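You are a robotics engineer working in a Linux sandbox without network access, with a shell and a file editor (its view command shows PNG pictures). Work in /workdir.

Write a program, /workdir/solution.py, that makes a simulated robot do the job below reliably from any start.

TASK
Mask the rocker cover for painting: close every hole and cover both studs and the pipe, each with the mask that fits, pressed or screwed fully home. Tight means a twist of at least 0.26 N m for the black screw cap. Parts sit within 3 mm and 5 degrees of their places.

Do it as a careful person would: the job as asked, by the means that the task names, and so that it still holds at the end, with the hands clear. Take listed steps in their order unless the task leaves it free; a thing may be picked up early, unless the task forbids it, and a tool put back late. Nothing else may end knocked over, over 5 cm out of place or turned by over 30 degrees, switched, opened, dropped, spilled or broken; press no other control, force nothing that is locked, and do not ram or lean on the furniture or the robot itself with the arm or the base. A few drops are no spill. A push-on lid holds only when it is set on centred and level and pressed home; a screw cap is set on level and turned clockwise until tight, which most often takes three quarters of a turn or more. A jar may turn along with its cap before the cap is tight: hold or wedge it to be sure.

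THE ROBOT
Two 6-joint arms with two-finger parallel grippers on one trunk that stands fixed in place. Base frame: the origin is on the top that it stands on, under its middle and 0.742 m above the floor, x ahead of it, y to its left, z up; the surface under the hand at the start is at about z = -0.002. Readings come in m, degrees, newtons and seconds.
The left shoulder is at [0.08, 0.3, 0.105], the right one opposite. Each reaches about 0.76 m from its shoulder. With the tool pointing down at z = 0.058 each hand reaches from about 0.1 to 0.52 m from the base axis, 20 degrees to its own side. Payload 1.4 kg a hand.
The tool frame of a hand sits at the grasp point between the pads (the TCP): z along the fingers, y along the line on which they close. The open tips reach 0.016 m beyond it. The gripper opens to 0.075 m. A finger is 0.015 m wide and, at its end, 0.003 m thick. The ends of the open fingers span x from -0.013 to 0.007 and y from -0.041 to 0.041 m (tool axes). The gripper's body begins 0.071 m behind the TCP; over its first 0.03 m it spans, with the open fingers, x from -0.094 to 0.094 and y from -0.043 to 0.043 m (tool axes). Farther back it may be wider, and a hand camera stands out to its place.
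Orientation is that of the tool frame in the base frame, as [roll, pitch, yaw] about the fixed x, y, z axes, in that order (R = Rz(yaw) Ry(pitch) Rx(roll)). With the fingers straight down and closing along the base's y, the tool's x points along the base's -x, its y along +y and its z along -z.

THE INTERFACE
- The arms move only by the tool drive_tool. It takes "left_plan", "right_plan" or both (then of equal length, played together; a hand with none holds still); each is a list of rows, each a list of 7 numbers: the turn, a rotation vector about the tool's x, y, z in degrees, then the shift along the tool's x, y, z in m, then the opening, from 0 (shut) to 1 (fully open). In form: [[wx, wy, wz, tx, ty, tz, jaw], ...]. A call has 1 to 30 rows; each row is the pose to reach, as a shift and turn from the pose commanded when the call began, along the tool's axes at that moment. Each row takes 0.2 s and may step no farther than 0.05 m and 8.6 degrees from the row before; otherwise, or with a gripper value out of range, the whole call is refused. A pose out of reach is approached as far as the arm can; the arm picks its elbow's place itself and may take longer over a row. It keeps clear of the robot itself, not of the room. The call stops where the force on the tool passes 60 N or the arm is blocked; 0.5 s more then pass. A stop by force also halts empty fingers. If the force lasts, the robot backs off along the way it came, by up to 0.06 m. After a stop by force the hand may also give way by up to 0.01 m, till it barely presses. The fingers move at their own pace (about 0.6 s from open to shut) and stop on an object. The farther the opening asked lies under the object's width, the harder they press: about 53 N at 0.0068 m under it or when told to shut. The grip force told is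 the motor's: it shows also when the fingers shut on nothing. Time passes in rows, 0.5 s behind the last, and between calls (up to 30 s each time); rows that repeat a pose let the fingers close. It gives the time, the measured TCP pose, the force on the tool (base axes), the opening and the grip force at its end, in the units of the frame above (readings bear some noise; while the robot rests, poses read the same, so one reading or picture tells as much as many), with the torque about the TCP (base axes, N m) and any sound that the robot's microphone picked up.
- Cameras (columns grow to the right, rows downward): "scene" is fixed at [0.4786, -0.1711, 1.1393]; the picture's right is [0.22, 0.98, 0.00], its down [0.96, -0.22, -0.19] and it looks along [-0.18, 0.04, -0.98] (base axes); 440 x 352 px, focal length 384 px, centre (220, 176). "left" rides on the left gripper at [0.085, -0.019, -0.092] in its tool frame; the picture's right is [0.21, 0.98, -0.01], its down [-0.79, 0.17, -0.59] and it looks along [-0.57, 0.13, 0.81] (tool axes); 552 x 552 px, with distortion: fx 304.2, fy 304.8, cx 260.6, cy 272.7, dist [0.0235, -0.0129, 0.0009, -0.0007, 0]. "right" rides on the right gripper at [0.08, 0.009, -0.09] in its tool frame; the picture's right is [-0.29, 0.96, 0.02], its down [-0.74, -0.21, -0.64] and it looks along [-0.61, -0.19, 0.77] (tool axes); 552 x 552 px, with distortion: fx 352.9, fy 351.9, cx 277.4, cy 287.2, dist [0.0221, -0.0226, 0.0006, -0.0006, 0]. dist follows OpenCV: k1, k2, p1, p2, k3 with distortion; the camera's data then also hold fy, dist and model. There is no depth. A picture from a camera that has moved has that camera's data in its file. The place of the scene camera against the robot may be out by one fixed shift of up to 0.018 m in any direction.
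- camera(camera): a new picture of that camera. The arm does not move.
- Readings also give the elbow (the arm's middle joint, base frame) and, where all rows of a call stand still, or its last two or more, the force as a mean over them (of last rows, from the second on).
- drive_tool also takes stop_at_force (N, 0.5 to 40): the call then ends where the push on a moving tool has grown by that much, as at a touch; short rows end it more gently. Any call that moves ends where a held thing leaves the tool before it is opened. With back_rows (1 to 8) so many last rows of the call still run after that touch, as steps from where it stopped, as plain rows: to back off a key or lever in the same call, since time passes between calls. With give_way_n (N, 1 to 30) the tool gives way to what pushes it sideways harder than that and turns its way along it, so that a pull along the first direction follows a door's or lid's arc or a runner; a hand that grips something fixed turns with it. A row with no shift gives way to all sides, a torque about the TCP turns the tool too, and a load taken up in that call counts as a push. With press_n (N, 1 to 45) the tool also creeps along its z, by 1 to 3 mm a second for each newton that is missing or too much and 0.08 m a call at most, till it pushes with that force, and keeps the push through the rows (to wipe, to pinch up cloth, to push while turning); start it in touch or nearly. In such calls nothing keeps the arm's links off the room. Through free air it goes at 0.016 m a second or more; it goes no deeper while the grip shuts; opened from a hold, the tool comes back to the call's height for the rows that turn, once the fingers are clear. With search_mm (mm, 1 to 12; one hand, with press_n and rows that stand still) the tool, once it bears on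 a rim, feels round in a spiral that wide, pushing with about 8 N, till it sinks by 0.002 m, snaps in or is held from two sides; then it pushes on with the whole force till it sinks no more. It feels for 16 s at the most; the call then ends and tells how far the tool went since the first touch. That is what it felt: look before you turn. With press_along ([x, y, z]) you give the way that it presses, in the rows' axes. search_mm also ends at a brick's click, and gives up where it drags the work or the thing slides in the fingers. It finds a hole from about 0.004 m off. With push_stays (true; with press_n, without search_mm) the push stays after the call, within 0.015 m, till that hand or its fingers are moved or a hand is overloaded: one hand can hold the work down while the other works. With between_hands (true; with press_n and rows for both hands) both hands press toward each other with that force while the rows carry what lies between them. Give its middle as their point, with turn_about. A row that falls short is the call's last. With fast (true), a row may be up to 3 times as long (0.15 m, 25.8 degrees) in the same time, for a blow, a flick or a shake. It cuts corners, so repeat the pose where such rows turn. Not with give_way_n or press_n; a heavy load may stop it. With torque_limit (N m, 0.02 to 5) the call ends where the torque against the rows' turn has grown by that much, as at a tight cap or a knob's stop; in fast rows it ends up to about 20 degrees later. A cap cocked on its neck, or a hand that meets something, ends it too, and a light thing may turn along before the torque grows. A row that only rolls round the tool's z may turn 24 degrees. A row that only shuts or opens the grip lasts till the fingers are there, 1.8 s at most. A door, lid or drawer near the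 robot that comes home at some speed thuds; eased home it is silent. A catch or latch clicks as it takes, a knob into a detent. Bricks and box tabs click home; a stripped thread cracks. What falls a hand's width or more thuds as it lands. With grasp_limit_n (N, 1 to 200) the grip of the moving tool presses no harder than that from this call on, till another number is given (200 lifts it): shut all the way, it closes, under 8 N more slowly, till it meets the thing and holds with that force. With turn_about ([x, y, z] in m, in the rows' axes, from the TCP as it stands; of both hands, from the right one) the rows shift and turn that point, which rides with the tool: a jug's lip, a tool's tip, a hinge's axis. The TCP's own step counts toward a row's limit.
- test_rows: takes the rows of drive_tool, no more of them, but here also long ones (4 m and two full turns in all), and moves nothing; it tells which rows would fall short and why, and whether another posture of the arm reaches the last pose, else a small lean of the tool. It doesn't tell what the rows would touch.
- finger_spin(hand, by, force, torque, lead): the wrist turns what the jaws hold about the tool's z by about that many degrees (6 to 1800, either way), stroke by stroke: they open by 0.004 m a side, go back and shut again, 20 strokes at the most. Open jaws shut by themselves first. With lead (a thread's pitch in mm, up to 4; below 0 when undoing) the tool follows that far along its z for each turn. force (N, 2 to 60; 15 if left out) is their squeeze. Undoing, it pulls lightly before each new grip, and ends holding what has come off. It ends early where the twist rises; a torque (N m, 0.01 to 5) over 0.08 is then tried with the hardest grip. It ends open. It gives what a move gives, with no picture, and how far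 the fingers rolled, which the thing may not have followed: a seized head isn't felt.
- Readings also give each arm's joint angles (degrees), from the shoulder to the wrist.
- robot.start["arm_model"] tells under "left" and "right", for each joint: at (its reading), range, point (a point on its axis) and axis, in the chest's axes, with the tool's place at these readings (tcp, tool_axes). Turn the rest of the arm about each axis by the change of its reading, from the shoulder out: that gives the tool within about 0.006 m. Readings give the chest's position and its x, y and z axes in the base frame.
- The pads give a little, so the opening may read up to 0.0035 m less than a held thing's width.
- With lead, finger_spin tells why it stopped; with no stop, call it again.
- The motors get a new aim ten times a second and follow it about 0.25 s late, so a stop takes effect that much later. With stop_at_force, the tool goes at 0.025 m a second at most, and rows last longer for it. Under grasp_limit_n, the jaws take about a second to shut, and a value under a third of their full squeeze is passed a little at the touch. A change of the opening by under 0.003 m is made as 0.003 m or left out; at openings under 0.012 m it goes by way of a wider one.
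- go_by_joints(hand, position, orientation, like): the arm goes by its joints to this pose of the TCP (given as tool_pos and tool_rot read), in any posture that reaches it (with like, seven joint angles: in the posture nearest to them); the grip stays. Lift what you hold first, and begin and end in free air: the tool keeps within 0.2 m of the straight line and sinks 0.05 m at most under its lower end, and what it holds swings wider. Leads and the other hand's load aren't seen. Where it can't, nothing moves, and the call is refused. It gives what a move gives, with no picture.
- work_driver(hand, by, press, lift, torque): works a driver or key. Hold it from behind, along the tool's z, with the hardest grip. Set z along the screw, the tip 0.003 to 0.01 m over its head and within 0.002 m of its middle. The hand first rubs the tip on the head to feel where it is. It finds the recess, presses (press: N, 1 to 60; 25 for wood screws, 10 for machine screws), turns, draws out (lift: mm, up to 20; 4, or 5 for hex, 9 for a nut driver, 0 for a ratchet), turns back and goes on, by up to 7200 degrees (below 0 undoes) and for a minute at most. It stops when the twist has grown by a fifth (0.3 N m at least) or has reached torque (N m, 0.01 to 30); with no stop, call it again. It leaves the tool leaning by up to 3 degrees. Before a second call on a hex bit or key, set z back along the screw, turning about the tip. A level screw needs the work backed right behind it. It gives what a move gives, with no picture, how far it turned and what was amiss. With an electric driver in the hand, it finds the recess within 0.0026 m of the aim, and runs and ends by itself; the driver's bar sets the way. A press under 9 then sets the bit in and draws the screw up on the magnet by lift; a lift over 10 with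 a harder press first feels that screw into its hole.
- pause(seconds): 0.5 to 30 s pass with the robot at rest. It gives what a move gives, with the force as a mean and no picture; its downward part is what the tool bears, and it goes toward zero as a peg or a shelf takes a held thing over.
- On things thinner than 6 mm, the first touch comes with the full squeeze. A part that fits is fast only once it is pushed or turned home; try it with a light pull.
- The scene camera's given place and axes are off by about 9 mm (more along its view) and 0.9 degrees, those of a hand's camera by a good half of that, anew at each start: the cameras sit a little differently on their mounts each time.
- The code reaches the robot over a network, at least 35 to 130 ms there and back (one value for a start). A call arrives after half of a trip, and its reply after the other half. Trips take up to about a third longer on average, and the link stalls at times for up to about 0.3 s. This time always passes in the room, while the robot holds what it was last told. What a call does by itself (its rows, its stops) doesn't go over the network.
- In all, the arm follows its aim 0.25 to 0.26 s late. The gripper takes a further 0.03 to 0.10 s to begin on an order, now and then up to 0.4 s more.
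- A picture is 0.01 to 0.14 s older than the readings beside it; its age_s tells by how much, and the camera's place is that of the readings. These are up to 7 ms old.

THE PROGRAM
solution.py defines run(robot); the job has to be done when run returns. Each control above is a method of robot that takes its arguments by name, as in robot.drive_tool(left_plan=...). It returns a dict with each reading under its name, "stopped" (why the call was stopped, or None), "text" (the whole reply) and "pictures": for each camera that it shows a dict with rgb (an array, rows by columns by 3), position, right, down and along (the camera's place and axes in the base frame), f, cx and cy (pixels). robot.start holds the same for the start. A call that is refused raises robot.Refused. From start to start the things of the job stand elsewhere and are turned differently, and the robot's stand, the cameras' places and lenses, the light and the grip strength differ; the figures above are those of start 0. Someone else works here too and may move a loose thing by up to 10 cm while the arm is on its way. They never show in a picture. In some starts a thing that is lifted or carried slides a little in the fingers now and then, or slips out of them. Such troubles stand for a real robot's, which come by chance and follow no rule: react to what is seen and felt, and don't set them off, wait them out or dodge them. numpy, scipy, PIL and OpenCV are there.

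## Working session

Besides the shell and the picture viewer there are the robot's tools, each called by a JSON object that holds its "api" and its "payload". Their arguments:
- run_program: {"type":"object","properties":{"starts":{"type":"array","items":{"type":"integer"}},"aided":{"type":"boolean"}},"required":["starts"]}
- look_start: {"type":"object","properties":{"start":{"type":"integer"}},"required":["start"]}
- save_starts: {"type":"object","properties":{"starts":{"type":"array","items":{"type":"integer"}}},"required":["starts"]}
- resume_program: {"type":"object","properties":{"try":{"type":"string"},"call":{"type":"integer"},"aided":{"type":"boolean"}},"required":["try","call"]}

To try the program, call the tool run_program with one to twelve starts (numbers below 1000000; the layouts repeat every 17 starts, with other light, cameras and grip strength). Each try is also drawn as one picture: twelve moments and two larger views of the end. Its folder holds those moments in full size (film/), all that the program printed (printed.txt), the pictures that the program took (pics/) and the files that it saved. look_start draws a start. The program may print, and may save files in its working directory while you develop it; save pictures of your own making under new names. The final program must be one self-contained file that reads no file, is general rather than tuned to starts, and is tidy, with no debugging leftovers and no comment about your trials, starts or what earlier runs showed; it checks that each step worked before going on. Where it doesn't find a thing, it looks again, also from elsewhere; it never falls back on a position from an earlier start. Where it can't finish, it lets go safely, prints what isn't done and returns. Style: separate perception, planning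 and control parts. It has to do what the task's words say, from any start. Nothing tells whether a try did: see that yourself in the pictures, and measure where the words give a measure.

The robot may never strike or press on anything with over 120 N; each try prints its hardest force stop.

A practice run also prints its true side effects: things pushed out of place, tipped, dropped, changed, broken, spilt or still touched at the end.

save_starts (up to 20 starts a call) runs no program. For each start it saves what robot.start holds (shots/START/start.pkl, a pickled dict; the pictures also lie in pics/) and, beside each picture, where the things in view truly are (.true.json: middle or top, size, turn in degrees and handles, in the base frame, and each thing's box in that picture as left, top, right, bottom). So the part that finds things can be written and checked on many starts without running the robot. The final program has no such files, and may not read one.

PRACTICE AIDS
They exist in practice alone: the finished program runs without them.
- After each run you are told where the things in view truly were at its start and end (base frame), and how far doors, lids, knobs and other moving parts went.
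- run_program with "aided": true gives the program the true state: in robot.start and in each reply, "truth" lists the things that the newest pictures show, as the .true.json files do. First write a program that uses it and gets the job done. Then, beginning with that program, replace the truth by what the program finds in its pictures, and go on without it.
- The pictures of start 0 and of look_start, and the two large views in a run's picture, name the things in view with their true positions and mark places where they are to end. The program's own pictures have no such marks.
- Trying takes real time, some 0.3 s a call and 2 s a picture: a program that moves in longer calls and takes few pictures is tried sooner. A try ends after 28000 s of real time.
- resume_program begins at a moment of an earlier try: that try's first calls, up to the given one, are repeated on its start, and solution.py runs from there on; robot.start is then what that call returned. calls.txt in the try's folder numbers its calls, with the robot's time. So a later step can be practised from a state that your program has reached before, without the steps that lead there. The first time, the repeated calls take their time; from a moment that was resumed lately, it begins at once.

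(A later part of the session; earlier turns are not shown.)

View /workdir/tmp/a.png

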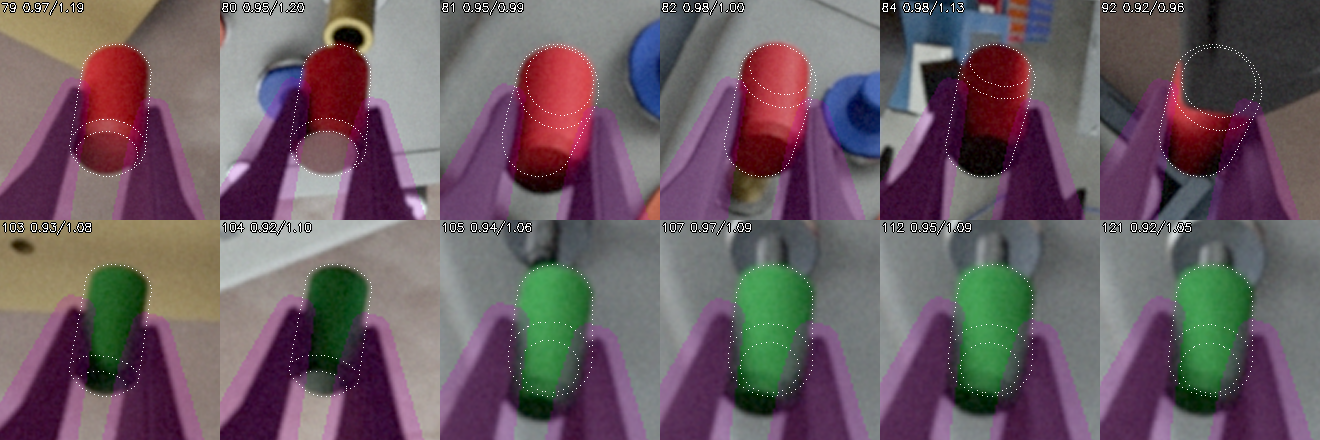

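```bash
cd /workdir && wc -l src/*.py && cat src/00_geometry.py src/05_dev.py src/10_models.py
```

```text
   226 src/00_geometry.py
     3 src/05_dev.py
   176 src/10_models.py
   333 src/20_views.py
   375 src/25_masks.py
   249 src/27_bench.py
   104 src/30_planning.py
   279 src/35_grasps.py
   222 src/40_control.py
   234 src/50_task.py
   442 src/55_job.py
  2643 total
"""Mask a rocker cover for painting with two soft six-joint arms.

Lengths are in metres and angles in radians. Poses are 4 x 4 matrices. The world frame lies
close to the robot's base frame, but is level and has z = 0 on the bench.
"""
import contextlib
import itertools
from dataclasses import dataclass, field, replace

import cv2
import numpy as np
from scipy.spatial import ConvexHull
from scipy.spatial.transform import Rotation

MM = 0.001
DEG = np.pi / 180
UP = np.array([0.0, 0.0, 1.0])
HANDS = ("left", "right")


# ======================================================================================
# Geometry
# ======================================================================================

def shift(x=0.0, y=0.0, z=0.0):
    """Translation; the arguments may be arrays."""
    pose = np.tile(np.eye(4), np.broadcast(x, y, z).shape + (1, 1))
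    pose[..., 0, 3], pose[..., 1, 3], pose[..., 2, 3] = x, y, z
    return pose


def turn(axis, angle):
    """Rotation about "x", "y" or "z"; the angle may be an array."""
    i, j = {"x": (1, 2), "y": (2, 0), "z": (0, 1)}[axis]
    pose = np.tile(np.eye(4), np.shape(angle) + (1, 1))
    pose[..., i, i] = pose[..., j, j] = np.cos(angle)
    pose[..., j, i], pose[..., i, j] = np.sin(angle), -np.sin(angle)
    return pose


def to_pose(twist):
    """Pose from a shift and a rotation vector."""
    twist = np.array(twist, float)
    pose = shift(*np.moveaxis(twist[..., :3], -1, 0))
    rotation = Rotation.from_rotvec(twist[..., 3:].reshape(-1, 3)).as_matrix()
    pose[..., :3, :3] = rotation.reshape(twist.shape[:-1] + (3, 3))
    return pose


def to_twist(pose):
    """Shift and rotation vector of a pose."""
    rotation = Rotation.from_matrix(pose[..., :3, :3].reshape(-1, 3, 3)).as_rotvec()
    return np.concatenate([pose[..., :3, 3], rotation.reshape(pose.shape[:-2] + (3,))], -1)


def inverse(pose):
    return np.linalg.inv(pose)


def apply(pose, points):
    """Points (n x 3) moved by one pose or by each of several."""
    return points @ np.swapaxes(pose[..., :3, :3], -1, -2) + pose[..., None, :3, 3]


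def turned_about(pose, point, rotation):
    """The pose after a turn, given as a rotation vector, about a point."""
    return shift(*point) @ to_pose(np.r_[0, 0, 0, rotation]) @ shift(*-point) @ pose


def norm(vectors):
    return np.linalg.norm(vectors, axis=-1)


def unit(vectors):
    return vectors / np.maximum(norm(vectors), 1e-12)[..., None]


def angle_between(a, b):
    return np.arccos(np.clip(np.sum(unit(a) * unit(b), -1), -1, 1))


def circle(radius, count):
    angles = np.arange(count) * 2 * np.pi / count
    return radius * np.c_[np.cos(angles), np.sin(angles)]


def block(pose, half_x, half_y, top, rounding=0.0):
    """An obstacle that stands on the bench."""
    return pose[0, 3], pose[1, 3], pose[0, 0], pose[1, 0], half_x, half_y, top, rounding


def column(point, radius, top):
    return block(shift(*point[:2]), radius, radius, top, radius)


def block_distances(blocks, points):
    """Distances (... x blocks) beside and above each block."""
    x, y, cos, sin, half_x, half_y, top, rounding = np.array(blocks, np.float32).T
    points = points.astype(np.float32)
    dx, dy = points[..., :1] - x, points[..., 1:2] - y
    a, b = np.abs(cos * dx + sin * dy) + (rounding - half_x), np.abs(cos * dy - sin * dx) + (rounding - half_y)
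    return corner_distance(a, b) - rounding, points[..., 2:3] - top


def corner_distance(a, b):
    return np.where((a > 0) & (b > 0), np.sqrt(a * a + b * b), np.maximum(a, b))


def free_distance(blocks, points):
    """Distance of points from the blocks and the bench."""
    return np.minimum(corner_distance(*block_distances(blocks, points)).min(-1), points[..., 2])


def top_under(blocks, point, margin):
    """Height of the highest block within `margin` beside a point."""
    return np.max(np.array(blocks)[:, 6], where=block_distances(blocks, point)[0] < margin, initial=0.0)


def in_sight(blocks, eyes, target, margin):
    """Whether nothing comes within `margin` of the lines of sight; near the target less will do."""
    steps = np.arange(15 * MM, 0.15, 10 * MM)
    gaps = corner_distance(*block_distances(blocks, target + unit(eyes - target)[:, None] * steps[:, None]))
    return (gaps.min(2) > margin * np.minimum(steps / (50 * MM) - 0.4, 1)).all(1)


def depth_among(blocks, points):
    """How far points lie inside the smallest convex area that holds the blocks."""
    corners = [(x + a * cos - b * sin, y + a * sin + b * cos) for x, y, cos, sin, half_x, half_y, _, _ in blocks
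               for a in (-half_x, half_x) for b in (-half_y, half_y)]
    sides = ConvexHull(corners).equations
    return -(points[..., :2] @ sides[:, :2].T + sides[:, 2]).max(-1)


def moved_balls(poses, balls):
    centres = apply(poses, balls[:, :3])
    return np.concatenate([centres, np.broadcast_to(balls[:, 3:], centres.shape[:-1] + (1,))], -1)


def ball_gaps(first, second):
    """Least gap between two sets of balls."""
    a, b = first[..., :3], second[..., :3]
    squares = (a * a).sum(-1)[..., None] + (b * b).sum(-1)[..., None, :] - 2 * a @ np.swapaxes(b, -1, -2)
    return (np.sqrt(np.abs(squares)) - first[..., 3:] - second[..., None, :, 3]).min((-1, -2))


# ======================================================================================
# The arms' nominal kinematics
# ======================================================================================

SHOULDER_OFFSET, UPPER_ARM, FOREARM, WRIST = 0.02, 0.264, 0.25224, 0.074
FOREARM_BEND = -13.76 * DEG
TCP_OFFSET = np.array([0.044, 0.0, 0.1663])
JOINT_LOW = np.array([-146, -88, 2, -88, -88, -118]) * DEG
JOINT_HIGH = np.array([146, 118, 175, 88, 88, 118]) * DEG
JOINT_STIFFNESS = np.array([80.0, 80.0, 80.0, 10.0, 10.0, 10.0])
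FULL_OPENING = 0.075


def link_frames(q):
    """Frames of shoulder, elbow, wrist pitch, wrist centre and tool, from the arm's root."""
    q = np.moveaxis(q, -1, 0)
    shoulder = turn("z", q[0]) @ shift(SHOULDER_OFFSET) @ turn("y", q[1])
    elbow = shoulder @ shift(z=UPPER_ARM) @ turn("y", q[2] + FOREARM_BEND)
    pitch = elbow @ shift(z=FOREARM) @ turn("y", q[3] - FOREARM_BEND)
    wrist = pitch @ shift(z=WRIST) @ turn("x", q[4])
    return shoulder, elbow, pitch, wrist, wrist @ turn("z", q[5]) @ shift(*TCP_OFFSET)


def forward(q):
    return link_frames(q)[-1]


def solve_joints(tool):
    """Joint angles that give these tool poses; NaN where the arm is too short."""
    wrist = tool[..., :3, 3] - tool[..., :3, :3] @ TCP_OFFSET
    yaw = np.arctan2(wrist[..., 1], wrist[..., 0])
    local = turn("z", -yaw) @ tool
    pitch = np.arctan2(local[..., 0, 2], local[..., 2, 2]) % (2 * np.pi)
    swing = -np.arcsin(np.clip(local[..., 1, 2], -1, 1))
    roll = np.arctan2(local[..., 1, 0], local[..., 1, 1])
    out = norm(wrist[..., :2]) - SHOULDER_OFFSET - WRIST * np.sin(pitch)
    up = wrist[..., 2] - WRIST * np.cos(pitch)
    cosine = (out ** 2 + up ** 2 - UPPER_ARM ** 2 - FOREARM ** 2) / (2 * UPPER_ARM * FOREARM)
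    bend = np.arccos(np.where(np.abs(cosine) < 1, cosine, np.nan))
    lift = np.arctan2(out, up) - np.arctan2(FOREARM * np.sin(bend), UPPER_ARM + FOREARM * np.cos(bend))
    elbow = bend - FOREARM_BEND
    return np.stack([yaw, lift, elbow, pitch - lift - elbow, swing, roll], -1)


def wrist_radius(q):
    """How far the wrist lies ahead of the arm's upright axis."""
    slopes = np.cumsum(q[..., 1:4], -1) + [0, FOREARM_BEND, 0]
    return SHOULDER_OFFSET + np.sin(slopes) @ [UPPER_ARM, FOREARM, WRIST]


def joint_room(q):
    """Angle left to a joint's limit, a stretched elbow or a wrist over the root; negative if out of reach."""
    room = np.minimum(np.minimum(q - JOINT_LOW, JOINT_HIGH - q).min(-1), (wrist_radius(q) - 40 * MM) / UPPER_ARM)
    return np.nan_to_num(np.minimum(room, (q[..., 2] + FOREARM_BEND - 15 * DEG) / 2), nan=-1.0)


def reading_doubt(q):
    """How much farther than usual the tool may lie from its reading, which is poor near singular postures."""
    steadiness = np.cos(q[..., 4]) / np.maximum(np.abs(np.cos(q[..., 1:4].sum(-1))), np.cos(q[..., 4]))
    return 22 * MM * np.clip(1 - wrist_radius(q) * steadiness / 0.14, 0, 1)


def jacobian(q, point=np.zeros(3)):
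    """Motion of a point of the tool, and the tool's turn, for each joint, in the root's axes."""
    shoulder, elbow, pitch, wrist, tool = link_frames(q)
    tip = apply(tool, point[None])[0]
    axes = np.array([UP, shoulder[:3, 1], elbow[:3, 1], pitch[:3, 1], wrist[:3, 0], wrist[:3, 2]])
    origins = np.array([np.zeros(3)] + [frame[:3, 3] for frame in (shoulder, elbow, pitch, wrist, wrist)])
    return np.vstack([np.cross(axes, tip - origins).T, axes.T])


def gravity_torques(q):
    """Rough torque of the arm's own weight about each joint, in N m."""
    pitch = q[..., 1:4].sum(-1)
    wrist = (0.95 + 0.5 * np.cos(q[..., 4])) * np.sin(pitch)
    elbow = wrist + 4.7 * np.sin(q[..., 1] + q[..., 2] + FOREARM_BEND)
    shoulder = elbow + 7.6 * np.sin(q[..., 1])
    swing = 0.5 * np.cos(pitch) * np.sin(q[..., 4])
    return np.stack([0 * pitch, shoulder, elbow, wrist, swing, 0 * pitch], -1)


def trace(*items): TRACE[0](*items)  # DEV
TRACE = [print]  # DEV
VERBOSE = []  # DEV
# ======================================================================================
# Models of the things and of the robot (figures in millimetres at nominal size)
# ======================================================================================

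def lathe(*rings, x=0.0, count=24):
    """Corners of a convex round solid, from (radius, height) pairs."""
    return MM * np.vstack([np.c_[circle(r, count) + [x, 0], np.full(count, z)] for r, z in rings])


def bar(length, width, low, high, bevel):
    """Corners of a block with bevelled edges."""
    x, y = length / 2, width / 2
    corners = [(x - bevel, y - bevel, high)]
    corners += [(x - a, y - b, z) for z in (low, high - bevel) for a, b in ((bevel, 0), (0, bevel))]
    return MM * np.vstack([np.array(corners) * [a, b, 1] for a in (-1, 1) for b in (-1, 1)])


# Dark openings as x, y, height above the bench and radius.
COVER_HOLES = MM * np.array(
    [(x, 0, 56, 11.7) for x in (-120, -40, 40, 120)]
    + [(-80, 39, 65, 13.7), (70, 40, 53.3, 8.8), (94, 40, 53.3, 2.7), (150, 40, 77, 4.8)]
    + [(x, y, 53, 3.9) for x in (-140, 140) for y in (-81, 81)])
BOARD_HOLES = MM * np.array([(-48, 57, 22, 11.7), (8, 57, 22, 11.7), (-48, 0, 22, 3.9), (-4, 0, 22, 3.9),
                             (-11, -54, 22, 13.7), (-27, -54, 22, 8.8)])
BRASS = ((150, 40, 66), (-214, 0, 9), (214, 0, 9))


# A mask is gripped across its top, across its foot, or lengthwise by both ends.
TOP, FOOT, ENDS = range(3)


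@dataclass(frozen=True)
class Hold:
    """A place to grip a mask: its middle, and the width across it for each closing direction."""
    middle: np.ndarray
    widths: tuple
    part: int


@dataclass(frozen=True, eq=False)
class Kind:
    """A kind of mask. Its frame has the origin at the leading end and z toward the handle."""
    name: str
    colour: str
    plug: list
    head: list
    holds: tuple
    depth: float
    is_round: bool = True
    is_keyed: bool = False
    is_screwed: bool = False

    @property
    def solids(self):
        return self.plug + self.head

    @property
    def points(self):
        return np.vstack(self.solids)

    @property
    def height(self):
        return self.points[:, 2].max()

    @property
    def width(self):
        return 2 * norm(self.points[:, :2]).max()

    @property
    def middle(self):
        return UP * self.height / 2

    @property
    def tip(self):
        """Middle of the end that meets the seat first."""
        return self.solids[0].mean(0) * [1, 1, 0]

    @property
    def radius(self):
        return norm(self.points - self.middle).max()

    @property
    def balls(self):
        return np.array([(*self.middle, self.radius)])

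    @property
    def area(self):
        """Rough area of its outline from a slanting view."""
        slanted = apply(turn("x", 45 * DEG), self.points)[:, :2].astype(np.float32)
        return 0.9 * cv2.contourArea(cv2.convexHull(slanted))

    def scaled(self, scale):
        holds = tuple(Hold(hold.middle * scale, tuple((spin, width * scale) for spin, width in hold.widths),
                           hold.part) for hold in self.holds)
        plug, head = ([solid * scale for solid in solids] for solids in (self.plug, self.head))
        return replace(self, plug=plug, head=head, holds=holds, depth=self.depth * scale)


def round_hold(height, width, part, x=0.0):
    return Hold(MM * np.array([x, 0, height]), tuple((a * DEG, width * MM) for a in range(0, 360, 10)), part)


def bar_hold(height, length, width):
    widths = tuple((a * DEG, (length if a % 180 else width) * MM) for a in range(0, 360, 90))
    return Hold(MM * height * UP, widths, TOP)


def sensor_plate(low, high):
    return np.vstack([lathe((radius, low), (radius, high), x=end * (26 - radius)) + [0, side * (14 - radius) * MM, 0]
                      for end, radius in ((-1, 7), (1, 12.4)) for side in (-1, 1)])


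# The wide holes are closed first, so that nothing small can fall into them.
KINDS = (
    Kind("black screw cap", "black", [lathe((12.8, 0), (12.8, 10))], [lathe((20.5, 10), (20.5, 16)), bar(37, 11, 16, 31, 1.5)],
         (bar_hold(24.5, 37, 11), round_hold(2, 26, FOOT)), 10 * MM, is_round=False, is_screwed=True),
    Kind("blue bung", "blue", [lathe((9.3, 0), (11.4, 16))], [lathe((16, 16), (16, 19)), lathe((7.5, 19), (7.5, 34), (6.5, 35))],
         (round_hold(27.5, 15, TOP), round_hold(7.5, 21, FOOT)), 16 * MM),
    Kind("orange sensor mask", "warm", [lathe((7.5, 0), (8.3, 1.5), (8.3, 13), x=-10), lathe((2, 6), (2.3, 13), x=14, count=8)],
         [sensor_plate(13, 17), bar(30, 12, 17, 32, 1.5)],
         (bar_hold(25.5, 30, 12), round_hold(5, 16.6, FOOT, x=-10)), 13 * MM, is_round=False, is_keyed=True),
    Kind("red pipe cap", "warm", [], [lathe((10.5, 0), (10.5, 25), (8.5, 27))],
         (round_hold(19, 21, TOP), round_hold(5, 21, FOOT)), 21 * MM),
    Kind("green stud cap", "green", [], [lathe((6.5, 0), (6.5, 20), (4.5, 22))],
         (round_hold(16, 13, TOP), round_hold(3, 13, FOOT)), 18 * MM),
    Kind("yellow bung", "yellow", [lathe((2.9, 0), (3.75, 6.5), (3.9, 14))], [lathe((8.5, 14), (8.5, 16.8)), lathe((6, 16.8), (6, 33))],
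         (round_hold(25.5, 12, TOP), round_hold(6, 7.5, FOOT)), 14 * MM),
)

# For each of these kinds, the mouths of its seats on the cover.
SEATS = (
    [(-80, 39, 65)],
    [(x, 0, 56) for x in (-120, -40, 40, 120)],
    [(80, 40, 53.3)],
    [(150, 40, 77)],
    [(-80, -42, 73.5), (80, -42, 73.5)],
    [(x, y, 53) for x in (-140, 140) for y in (-81, 81)],
)

ARM_ROOTS = {"left": shift(0.06, 0.3, 0.105), "right": shift(0.06, -0.3, 0.105)}
INWARD = {"left": -1.0, "right": 1.0}
FINGER_APEX = MM * np.array([5.0, 1.6, 16.0])
PAD_MIDDLE = MM * np.array([1.0, 0.0, 10.0])

# Sections of a finger: z, lowest x, highest x and thickness.
FINGER_SECTIONS = MM * np.array([(16, -3, 6, 3), (0, -19, 7, 6), (-22, -43, 7, 11), (-50, -90, 7, 27)])


def stand_blocks(bases):
    """The arms' base plates and feet, and the trunk between them."""
    trunk = np.mean([base[:3, 3] for base in bases], 0) - [0.065, 0, 0]
    return ([block(base, 0.04, 0.105, 0.02) for base in bases] + [column(base[:3, 3], 0.05, 0.11) for base in bases]
            + [column(trunk, 0.052, 0.07), column(trunk, 0.03, 1.0)])


def gripper_solids(opening):
    """Convex solids of the fingers and the gripper's body in the tool frame."""
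    rings = [np.array([(x, y, z) for x in (low, high) for y in (opening / 2, opening / 2 + thickness)])
             for z, low, high, thickness in FINGER_SECTIONS]
    body = MM * np.array(list(itertools.product((-94, 9), (-60, 60), (-85, -50))))
    return [np.vstack(pair) * [1, side, 1] for pair in zip(rings, rings[1:]) for side in (-1, 1)] + [body]


def hand_balls(opening, eye):
    """Balls (x, y, z, radius) that fill the hand, in the tool frame; `eye` is its camera's place."""
    balls = []
    for z in MM * np.array([14.5, 10, 5, -1, -8, -16, -25, -35, -45]):
        low, high, thickness = (np.interp(-z, -FINGER_SECTIONS[:, 0], column) for column in FINGER_SECTIONS.T[1:])
        radius = thickness / 2
        for x in np.linspace(low + radius, high - radius, 2 if z > 0 else 3):
            balls += [(x, side * (opening / 2 + radius), z, radius) for side in (-1, 1)]
    balls += [MM * np.array([x, y, -68, 23]) for x in (-80, -44, -8) for y in (-32, 0, 32)]
    balls += [MM * np.array(ball) for ball in ((-44, 0, -110, 38), (-44, 0, -160, 44), (10, 0, -100, 18), (45, 0, -100, 18))]
    return np.array(balls + [(*(eye + [8 * MM, 0, -8 * MM]), 30 * MM)])
```

```bash
cd /workdir && cat src/30_planning.py src/35_grasps.py
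```

```text
# ======================================================================================
# Planning
# ======================================================================================

class Setback(Exception):
    """A step could not be planned or did not work."""


class Barred(Setback):
    """There is no way to a posture; a new plan will avoid it."""


def link_balls(model, q):
    """Balls that fill upper arm and forearm."""
    frames = link_frames(model.true_joints(q))
    links = [np.array([(0, 0, z, 45 * MM) for z in np.linspace(*span, 5)]) for span in ((0.13, UPPER_ARM), (0.05, FOREARM))]
    return np.concatenate([moved_balls(model.base() @ frame, link) for frame, link in zip(frames, links)], -2)


@dataclass
class Space:
    """The room as one arm meets it: blocks, the other arm's and its load's balls, barred postures."""
    model: ArmModel
    blocks: list
    other: np.ndarray
    load: np.ndarray
    barred: list

    def bar_cost(self, q):
        return sum((8 * np.exp(-(norm((q - each) * [1, 1, 1, 1, 1, 0.5]) / (16 * DEG)) ** 2) for each in self.barred), 0 * q[..., 0])

    def hand(self, opening):
        return np.vstack([hand_balls(opening, self.model.mount()[:3, 3]), self.load])

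    def balls(self, q, opening):
        return np.concatenate([moved_balls(self.model.tool(q), self.hand(opening)), link_balls(self.model, q)], -2)

    def clearance(self, q, opening):
        """Least free gap round the arm in each of these postures."""
        if not len(q):
            return np.zeros(0)
        balls = self.balls(q, opening)
        gaps = (free_distance(self.blocks, balls) - balls[..., 3]).min(-1)
        gaps = np.minimum(gaps, ball_gaps(balls[:, :-10], balls[:, -10:-5]))
        return np.minimum(gaps, ball_gaps(balls, self.other)) if len(self.other) else gaps

    def routes(self, start, goal, opening, random):
        """Series of postures that lead from start to goal through free air, best first."""
        ends = self.clearance(np.array([start, goal]), opening) - 2 * MM
        innermost = min(wrist_radius(start), wrist_radius(goal), 80 * MM) - 20 * MM

        def shortfall(postures):
            legs = [np.linspace(a, b, 2 + int(np.abs(b - a).max() / (2.5 * DEG))) for a, b in zip(postures, postures[1:])]
            path = np.vstack(legs)
            run = np.r_[0, np.cumsum(norm(np.diff(forward(path)[:, :3, 3], axis=0)))]
            wanted = np.minimum(np.minimum(ends[0] + 0.15 * run, ends[1] + 0.15 * (run[-1] - run)), ROUTE_MARGIN)
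            return (wanted - self.clearance(path, opening)).max() if wrist_radius(path).min() > innermost else np.inf

        def detours():
            yield []
            for lift, shares in itertools.product((5, 10, 18, 30, 45), ((0.5,), (0.2, 0.8), (0.0, 1.0))):
                yield [start + (goal - start) * share - np.array([0, 0.7, 0.7, 0, 0, 0]) * lift * DEG for share in shares]
            for _ in range(60):
                yield [end + random.normal([0, -15, -15, 0, 0, 0], 20) * DEG for end in (start, goal)]

        narrow = []
        for detour in detours():
            detour = [np.clip(q, np.maximum(JOINT_LOW, [-3, -3, 0.55, -3, -3, -3]), JOINT_HIGH) for q in detour]
            lack = shortfall([start, *detour, goal])
            if lack <= 0:
                yield [*detour, goal]
            elif lack < ROUTE_MARGIN / 2:
                narrow.append((lack, [*detour, goal]))
        yield from (route for _, route in sorted(narrow, key=lambda entry: entry[0]))


ROUTE_MARGIN = 22 * MM
JOINT_MARGIN = 2.5 * DEG


def viewpoints(space, target, opening, random, distances, elevations, margin=25 * MM, count=1500):
    """Postures from which the hand's camera sees a point, clear of the fingers."""
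    elevation, azimuth = random.uniform(*elevations, count) * DEG, random.uniform(0, 2 * np.pi, count)
    cameras = (shift(*target) @ turn("z", azimuth) @ turn("y", np.pi / 2 + elevation)
               @ shift(z=-random.uniform(*distances, count)) @ turn("z", random.uniform(0, 2 * np.pi, count))
               @ turn("y", random.uniform(-12, 12, count) * DEG) @ turn("x", -random.uniform(20, 27, count) * DEG))
    q = space.model.joints(cameras @ inverse(space.model.mount()))
    others = np.array(space.blocks)[corner_distance(*block_distances(space.blocks, target)) > 0]
    q = q[(joint_room(q) > JOINT_MARGIN) & in_sight(others, cameras[:, :3, 3], target, 8 * MM)][:250]
    return q[space.clearance(q, opening) > margin]


def varied_tour(postures, start, count):
    """Some of the postures, as unlike each other as can be, in a short order."""
    chosen = []
    for _ in range(min(count, len(postures))):
        differences = (postures[:, None] - np.array(chosen or [postures.mean(0)])) * [2, 1, 1, 1, 1, 0.6]
        chosen.append(postures[norm(differences).min(1).argmax()])
    tour = [start]
    while chosen:
        tour.append(chosen.pop(norm(np.array(chosen) - tour[-1]).argmin()))
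    return tour[1:]


FINGER_GAP = 7 * MM
COLLAR_GAP = 4 * MM
APPROACH = 35 * MM
HOVER = 14 * MM
PRESS_FORCE = 48.0
SIDEWAYS = 52 * DEG
PITCHES = np.arange(-40, 141, 10) * DEG
YAWS = np.arange(0, 360, 10) * DEG


@dataclass
class Grasps:
    """Ways to grip a mask, with the tool's poses in the mask's frame. An index gives some or one."""
    pose: np.ndarray
    width: np.ndarray
    spin: np.ndarray
    pitch: np.ndarray
    part: np.ndarray
    opening: np.ndarray
    cost: np.ndarray

    def __getitem__(self, index):
        return Grasps(*(values[index] for values in vars(self).values()))

    def priced(self, cost):
        """Those that stay possible with this further cost, cheapest first."""
        total = self.cost + cost
        return replace(self, cost=total)[np.argsort(total)[:np.isfinite(total).sum()]]


def grip_point(kind, hold, width, pitch):
    """Where the pads go: the hold's middle, or nearer the end so that the fingers clear a collar.

    None where there is no such place."""
    if not kind.plug:
        return hold.middle
    brim = np.sqrt(kind.width ** 2 - width ** 2) / 2
    if pitch < 95 * DEG:
        extent = 5 * MM * abs(np.sin(pitch)) + 6 * MM * np.cos(pitch)
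    else:
        extent = (6 * MM - brim * np.cos(pitch)) / np.sin(pitch)
    lack = extent - np.abs(kind.head[0][:, 2] - hold.middle[2]).min()
    room = (kind.height - hold.middle[2] if hold.part == TOP else hold.middle[2]) - 2 * MM
    slide = max(min(lack + COLLAR_GAP, room - 1.5 * MM), lack + 1 * MM, 0)
    return hold.middle + UP * (slide if hold.part == TOP else -slide) if slide <= max(room, 0) else None


def all_grasps(kind):
    """A positive pitch turns the mask's free end toward the hand's camera, where it shows well."""
    rows, pad = [], shift(*-PAD_MIDDLE)
    for hold in kind.holds:
        for (spin, width), pitch in itertools.product(hold.widths, PITCHES if hold.part == TOP else PITCHES[PITCHES > 0]):
            point = grip_point(kind, hold, width, pitch)
            if point is not None:
                pose = shift(*point) @ turn("z", spin) @ turn("y", np.pi * (hold.part == TOP) - pitch) @ pad
                cost = (1.5 if pitch > 0 else 4) * pitch ** 2 if hold.part == TOP else 0.5 * (pitch - 80 * DEG) ** 2
                cost += 8 * max(pitch - 100 * DEG, 0) + (width > hold.widths[0][1])
                rows.append((pose, width, spin, pitch, hold.part, width + 2 * FINGER_GAP, cost))
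    for spin, side in itertools.product(YAWS, (-1, 1)):
        pose = shift(*kind.middle + kind.tip) @ turn("z", spin) @ turn("x", side * np.pi / 2) @ pad
        rows.append((pose, kind.height, spin, 0.0, ENDS, kind.height + 2 * FINGER_GAP, 0.0))
    return Grasps(*map(np.array, zip(*rows)))


def posture_cost(q):
    """Low for postures with room in all joints and the tool near upright; infinite if out of reach."""
    room = joint_room(q)
    lean = 1 + np.cos(q[..., 1:4].sum(-1)) * np.cos(q[..., 4])
    cost = 0.8 * np.exp(-np.maximum(room, 0) / (6 * DEG)) + 2 * lean + 0.04 * q[..., 5] ** 2 + reading_doubt(q) / (3 * MM)
    return np.where(room > JOINT_MARGIN, cost, np.inf)


def crowding_cost(gaps, least):
    """Grows as the gaps close, and steeply where the hand would brush past something."""
    cost = 2.5 * np.exp(-np.maximum(gaps, 0) / (3 * MM)) + np.maximum(-gaps, 0) * 8 / MM
    return np.where(gaps > least, cost, np.inf)


def approach_cost(space, tools, starts, openings, least=0.5 * MM, limit=400):
    """Cost of moving straight from the starts to these tool poses; infinite where it can't be done."""
    q = space.model.joints(np.array([tools, starts]))
    cost = posture_cost(q).mean(0) + np.nan_to_num(space.bar_cost(q[1]))
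    cost[np.argsort(cost)[limit:]] = np.inf
    openings = np.broadcast_to(openings, cost.shape)
    for opening in np.unique(openings):
        gaps = np.full(len(cost), 1.0)
        for share in (0.0, 0.3, 1.0):
            live = np.isfinite(cost) & (openings == opening) & (gaps > least)
            gaps[live] = np.minimum(gaps[live], space.clearance((q[0] + share * (q[1] - q[0]))[live], opening))
        cost += crowding_cost(gaps, least)
    return cost


def pick_grasps(space, kind, pose):
    """The grasps by which this arm can take a resting mask, drawn back where the fingertips would meet its floor."""
    grasps = all_grasps(kind)
    grasps = grasps[(pose @ grasps.pose)[:, 2, 2] < -0.6]
    across, along, ahead, height = (pose @ grasps.pose)[:, 2].T
    end, low, high, thickness = FINGER_SECTIONS[0]
    tips = height + end * ahead + np.minimum(low * across, high * across) - np.abs(along) * (grasps.opening / 2 + thickness)
    points = apply(pose, kind.points)
    lack = max(points[:, 2].min(), top_under(space.blocks, points.mean(0), -5 * MM)) + 2 * MM - tips
    grasps.pose = grasps.pose @ shift(z=np.clip(lack / ahead, -2.5 * MM, 0))
    tools = pose @ grasps.pose
    wide, narrow = (approach_cost(space, tools, tools @ shift(z=-APPROACH), grasps.opening - less, -4 * MM) for less in (0, FINGER_GAP))
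    is_tight = narrow + 2.5 < wide
    return replace(grasps, opening=grasps.opening - FINGER_GAP * is_tight).priced(np.minimum(wide, narrow + 2.5))


def press_aim(q, point, force, sideways=(0, 0), twist=0.0):
    """Commanded angles at which the soft joints stay in posture q while a point of the tool presses down."""
    return q + np.r_[sideways, -force, 0, 0, twist] @ jacobian(q, point) / JOINT_STIFFNESS


def press_limit(q, point):
    """The hardest push that the arm can give in this posture."""
    forces = np.arange(PRESS_FORCE + 1)
    aims = q + np.outer(forces, press_aim(q, point, 1.0) - q)
    return np.max(forces[(joint_room(aims) > 0) & (np.abs(aims - q).max(1) < 27 * DEG)], initial=0)


def seating(space, seat, held, opening, near=None):
    """Cost and home pose of the best way to seat a mask that sits at `held` in the tool frame."""
    homes = seat.home @ turn("z", YAWS[:1] if seat.kind.is_keyed and opening else YAWS)
    tools = homes @ inverse(held)
    q = space.model.joints(tools)
    cost = approach_cost(space, tools, shift(z=seat.kind.depth + HOVER) @ tools, opening, limit=20)
    for index in np.flatnonzero(np.isfinite(cost)):
        cost[index] += 0.12 * (PRESS_FORCE - press_limit(q[index], held[:3, 3]))
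        cost[index] += 0.0 if near is None else 0.3 * norm(q[index] - near)
    return cost.min(), homes[cost.argmin()] if np.isfinite(cost.min()) else None


def seating_costs(space, seat, grasps):
    """Cost of seating a mask with each of these grasps."""
    costs = {}
    keys = list(zip(grasps.part, grasps.pitch, grasps.spin * (not seat.kind.is_round)))
    for index, key in enumerate(keys):
        if key[0] == TOP and key[1] < SIDEWAYS and key not in costs:
            costs[key] = seating(space, seat, inverse(grasps.pose[index]), grasps.width[index] + 2 * FINGER_GAP)[0]
    return np.array([costs.get(key, np.inf) for key in keys])


def pressing(space, seat, near):
    """Cost, tool pose and touching point of the best way to press a mask home with shut fingers."""
    options = []
    for pitch in PITCHES[PITCHES < SIDEWAYS]:
        touch = np.array([np.interp(pitch, [-0.01, 0.01], FINGER_SECTIONS[0, 2:0:-1]), 0, FINGER_SECTIONS[0, 0]])
        held = shift(*touch) @ turn("y", pitch - np.pi) @ shift(z=-seat.kind.height)
        cost, home = seating(space, seat, held, 0.0, near)
        if home is not None:
            options.append((cost + pitch ** 2, shift(*0.7 * seat.home[:3, :3] @ seat.kind.tip) @ home @ inverse(held), touch))
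    return min(options, key=lambda option: option[0], default=(np.inf, None, None))


def screwing(space, seat):
    """Tool pose at which to grip a screw cap, and how far to turn it so that it can be gripped again."""
    grasps = all_grasps(seat.kind)
    grasps = grasps[(grasps.part == TOP) & (np.abs(grasps.pitch) < 25 * DEG) & (grasps.width == grasps.width.min())]
    tools = seat.home @ turn("z", -YAWS) @ grasps.pose[:, None]
    flat = tools.reshape(-1, 4, 4)
    free = np.isfinite(approach_cost(space, flat, shift(z=12 * MM) @ flat, grasps.opening[0])).reshape(len(tools), -1)
    runs = np.cumprod([np.roll(free, -step, 1) for step in range(len(YAWS))], 0).sum(0) - 1
    strokes = [max((step for step in range(run + 1) if runs[:, step].max() >= 3), default=0) for run in runs[:, 0]]
    best = np.argmax(np.minimum(strokes, 6) - 10 * np.abs(grasps.pitch) - 10 * np.equal(strokes, 0))
    return tools[best, 0], YAWS[strokes[best]], free.mean()


def meeting(giver, taker, held, width, grasps, random):
    """Pose in the air at which one arm can pass a mask to the other and the grasp to take it by, or None."""
    givers_hand = moved_balls(inverse(held), hand_balls(width + FINGER_GAP, giver.model.mount()[:3, 3]))
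    takers_hand = hand_balls(grasps.opening.min(), taker.model.mount()[:3, 3])
    grasps = grasps.priced(2 * crowding_cost(ball_gaps(moved_balls(grasps.pose, takers_hand), givers_hand) - 2 * MM, 0.0))[:80]
    count = 1500
    places = random.uniform([0.2, -0.12, 0.1], [0.4, 0.12, 0.17], (count, 3))
    outward = np.arctan2(*(places - giver.model.base()[:3, 3]).T[1::-1])
    swing, lean, roll = random.uniform([-50, 10, -115], [50, 80, 115], (count, 3)).T * DEG
    tools = shift(*places.T) @ turn("z", outward) @ turn("y", np.pi - lean) @ turn("x", swing) @ turn("z", roll)
    giving = approach_cost(giver, tools, tools @ shift(z=-APPROACH), width + 2 * FINGER_GAP, 20 * MM, count) + 8 * places[:, 2]
    poses, giving = (tools @ held)[np.isfinite(giving)], giving[np.isfinite(giving)]
    tools = poses[:, None] @ grasps.pose
    ends, starts = (taker.model.joints(tools @ shift(z=-back)) for back in (0, APPROACH))
    cost = giving[:, None] + grasps.cost + np.maximum(posture_cost(ends), posture_cost(starts)) + np.nan_to_num(taker.bar_cost(starts))
    for i, j in zip(*np.unravel_index(np.argsort(cost, axis=None)[:min(60, np.isfinite(cost).sum())], cost.shape)):
        beside = replace(taker, other=giver.balls(giver.model.joints(poses[i] @ inverse(held)), width))
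        if beside.clearance(starts[i, j][None], grasps.opening[j]) > 10 * MM:
            return poses[i], grasps[j]
    return None


def grip_of(kind, held):
    """The part by which the fingers hold a mask, and the angle from its axis to theirs."""
    if abs(held[1, 2]) > 0.7:
        return ENDS, 0.0
    is_high = apply(inverse(held), PAD_MIDDLE[None])[0, 2] > kind.height / 2
    return TOP if is_high else FOOT, np.arctan2(-held[0, 2], -held[2, 2])


class Planner:
    """Chooses a mask's way to its seat: straight, from hand to hand, or by way of a better place."""

    HANDOVER_COST, RELAY_COST = 3.0, 14.0

    def __init__(self, cell):
        self.cell, self.bench = cell, cell.bench

    def seat_bias(self, arm, seat):
        """Each arm leaves to the other the seats that lie on the other's side."""
        return 8 * INWARD[arm.hand] * (seat.point[1] - self.bench.cover[1, 3]) + seat.failures

    def finishing_costs(self, arm, kind, grasps, without=()):
        costs = [seating_costs(self.cell.space(arm, (seat, *without), alone=True), seat, grasps) + self.seat_bias(arm, seat)
                 for seat in self.bench.open_seats(kind, without)]
        return np.min([np.full(len(grasps.cost), np.inf), *costs], 0)

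    def taking_grasps(self, arm, kind, part=TOP, without=()):
        grasps = all_grasps(kind)
        grasps = grasps[grasps.part == part]
        return grasps.priced(self.finishing_costs(arm, kind, grasps, without) if part == TOP else 0.0)

    def pick(self, kind, pose, without=()):
        """Cost, arm and grasp of the best way to take a mask at this pose."""
        options, passing = [], {}

        def passing_cost(taker):
            if taker not in passing:
                passing[taker] = np.min(self.taking_grasps(taker, kind, TOP, without).cost, initial=np.inf)
            return self.HANDOVER_COST + passing[taker]

        for arm in self.cell.arms:
            grasps = pick_grasps(self.cell.space(arm, without, alone=True), kind, pose)
            if len(grasps.cost):
                further = self.finishing_costs(arm, kind, grasps, without)
                sideways = (grasps.part == TOP) & (grasps.pitch > SIDEWAYS)
                for is_passed, taker in ((grasps.part == FOOT, self.cell.other(arm)), (sideways, arm)):
                    if is_passed.any():
                        further[is_passed] = passing_cost(taker)
                grasp = grasps.priced(np.minimum(further, self.RELAY_COST))[0]
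                options.append((grasp.cost, arm, grasp))
        return min(options, key=lambda option: option[0], default=(np.inf, None, None))

    def seat(self, arm):
        """Seat and home pose for the mask that the arm holds; the pose is None if it reaches none."""
        options = [(*seating(self.cell.space(arm, (seat,), alone=True), seat, arm.held, arm.width + 2 * FINGER_GAP, arm.q), seat)
                   for seat in self.bench.open_seats(arm.load)]
        _, home, seat = min(options, key=lambda option: option[0] + self.seat_bias(arm, option[2]), default=(0, None, None))
        return seat, home

    def handover(self, giver):
        """Where and how to pass on a mask that can't be seated as it is held, or None.

        The other hand takes the free end: the top in order to seat it, or the foot in order to give it back."""
        kind, taker = giver.load, self.cell.other(giver)
        part = grip_of(kind, giver.held)[0]
        if part == ENDS or not len(self.taking_grasps(giver if part == TOP else taker, kind).cost):
            return None
        grasps = self.taking_grasps(taker, kind, FOOT if part == TOP else TOP)
        spaces = (self.cell.space(arm, alone=True) for arm in (giver, taker))
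        return meeting(*spaces, giver.held, giver.opening, grasps, self.cell.random)

    def resting_place(self, arm, count=12000):
        """Tool pose at which to set the held mask down, upright or lying, so that it can be taken well."""
        kind, space, random = arm.load, self.cell.space(arm, alone=True), self.cell.random
        pitch = grip_of(kind, arm.held)[1]
        attitude = turn("y", np.pi - (pitch if abs(pitch) < SIDEWAYS else np.clip(pitch - np.sign(pitch) * np.pi / 2, -1, 1)))
        hand = moved_balls(attitude, space.hand(arm.width))
        height = max(-apply(attitude @ arm.held, kind.points)[:, 2].min(), 2 * MM - (hand[:, 2] - hand[:, 3]).min())
        spots = random.uniform([0.1, -0.6, 0.0], [0.55, 0.6, 0.0], (count, 3))
        spots = spots[depth_among(self.bench.surfaces, spots) > 25 * MM]
        spots = spots[block_distances(space.blocks, spots)[0].min(1) > kind.radius + 18 * MM]
        tools = shift(*(spots + height * UP).T) @ turn("z", random.uniform(0, 2 * np.pi, len(spots))) @ attitude
        cost = approach_cost(space, tools, shift(z=APPROACH) @ tools, arm.width + 2 * FINGER_GAP, limit=count)
        tools, cost = tools[np.isfinite(cost)], cost[np.isfinite(cost)]
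        if not len(tools):
            raise Setback("no place to set it down")
        handy = [np.argsort(cost + 25 * np.abs(norm((tools - each.model.base())[:, :2, 3]) - 0.3))[:3] for each in self.cell.arms]
        return tools[min(np.concatenate(handy), key=lambda index: cost[index] + min(self.pick(kind, tools[index] @ arm.held)[0], 50))]
```

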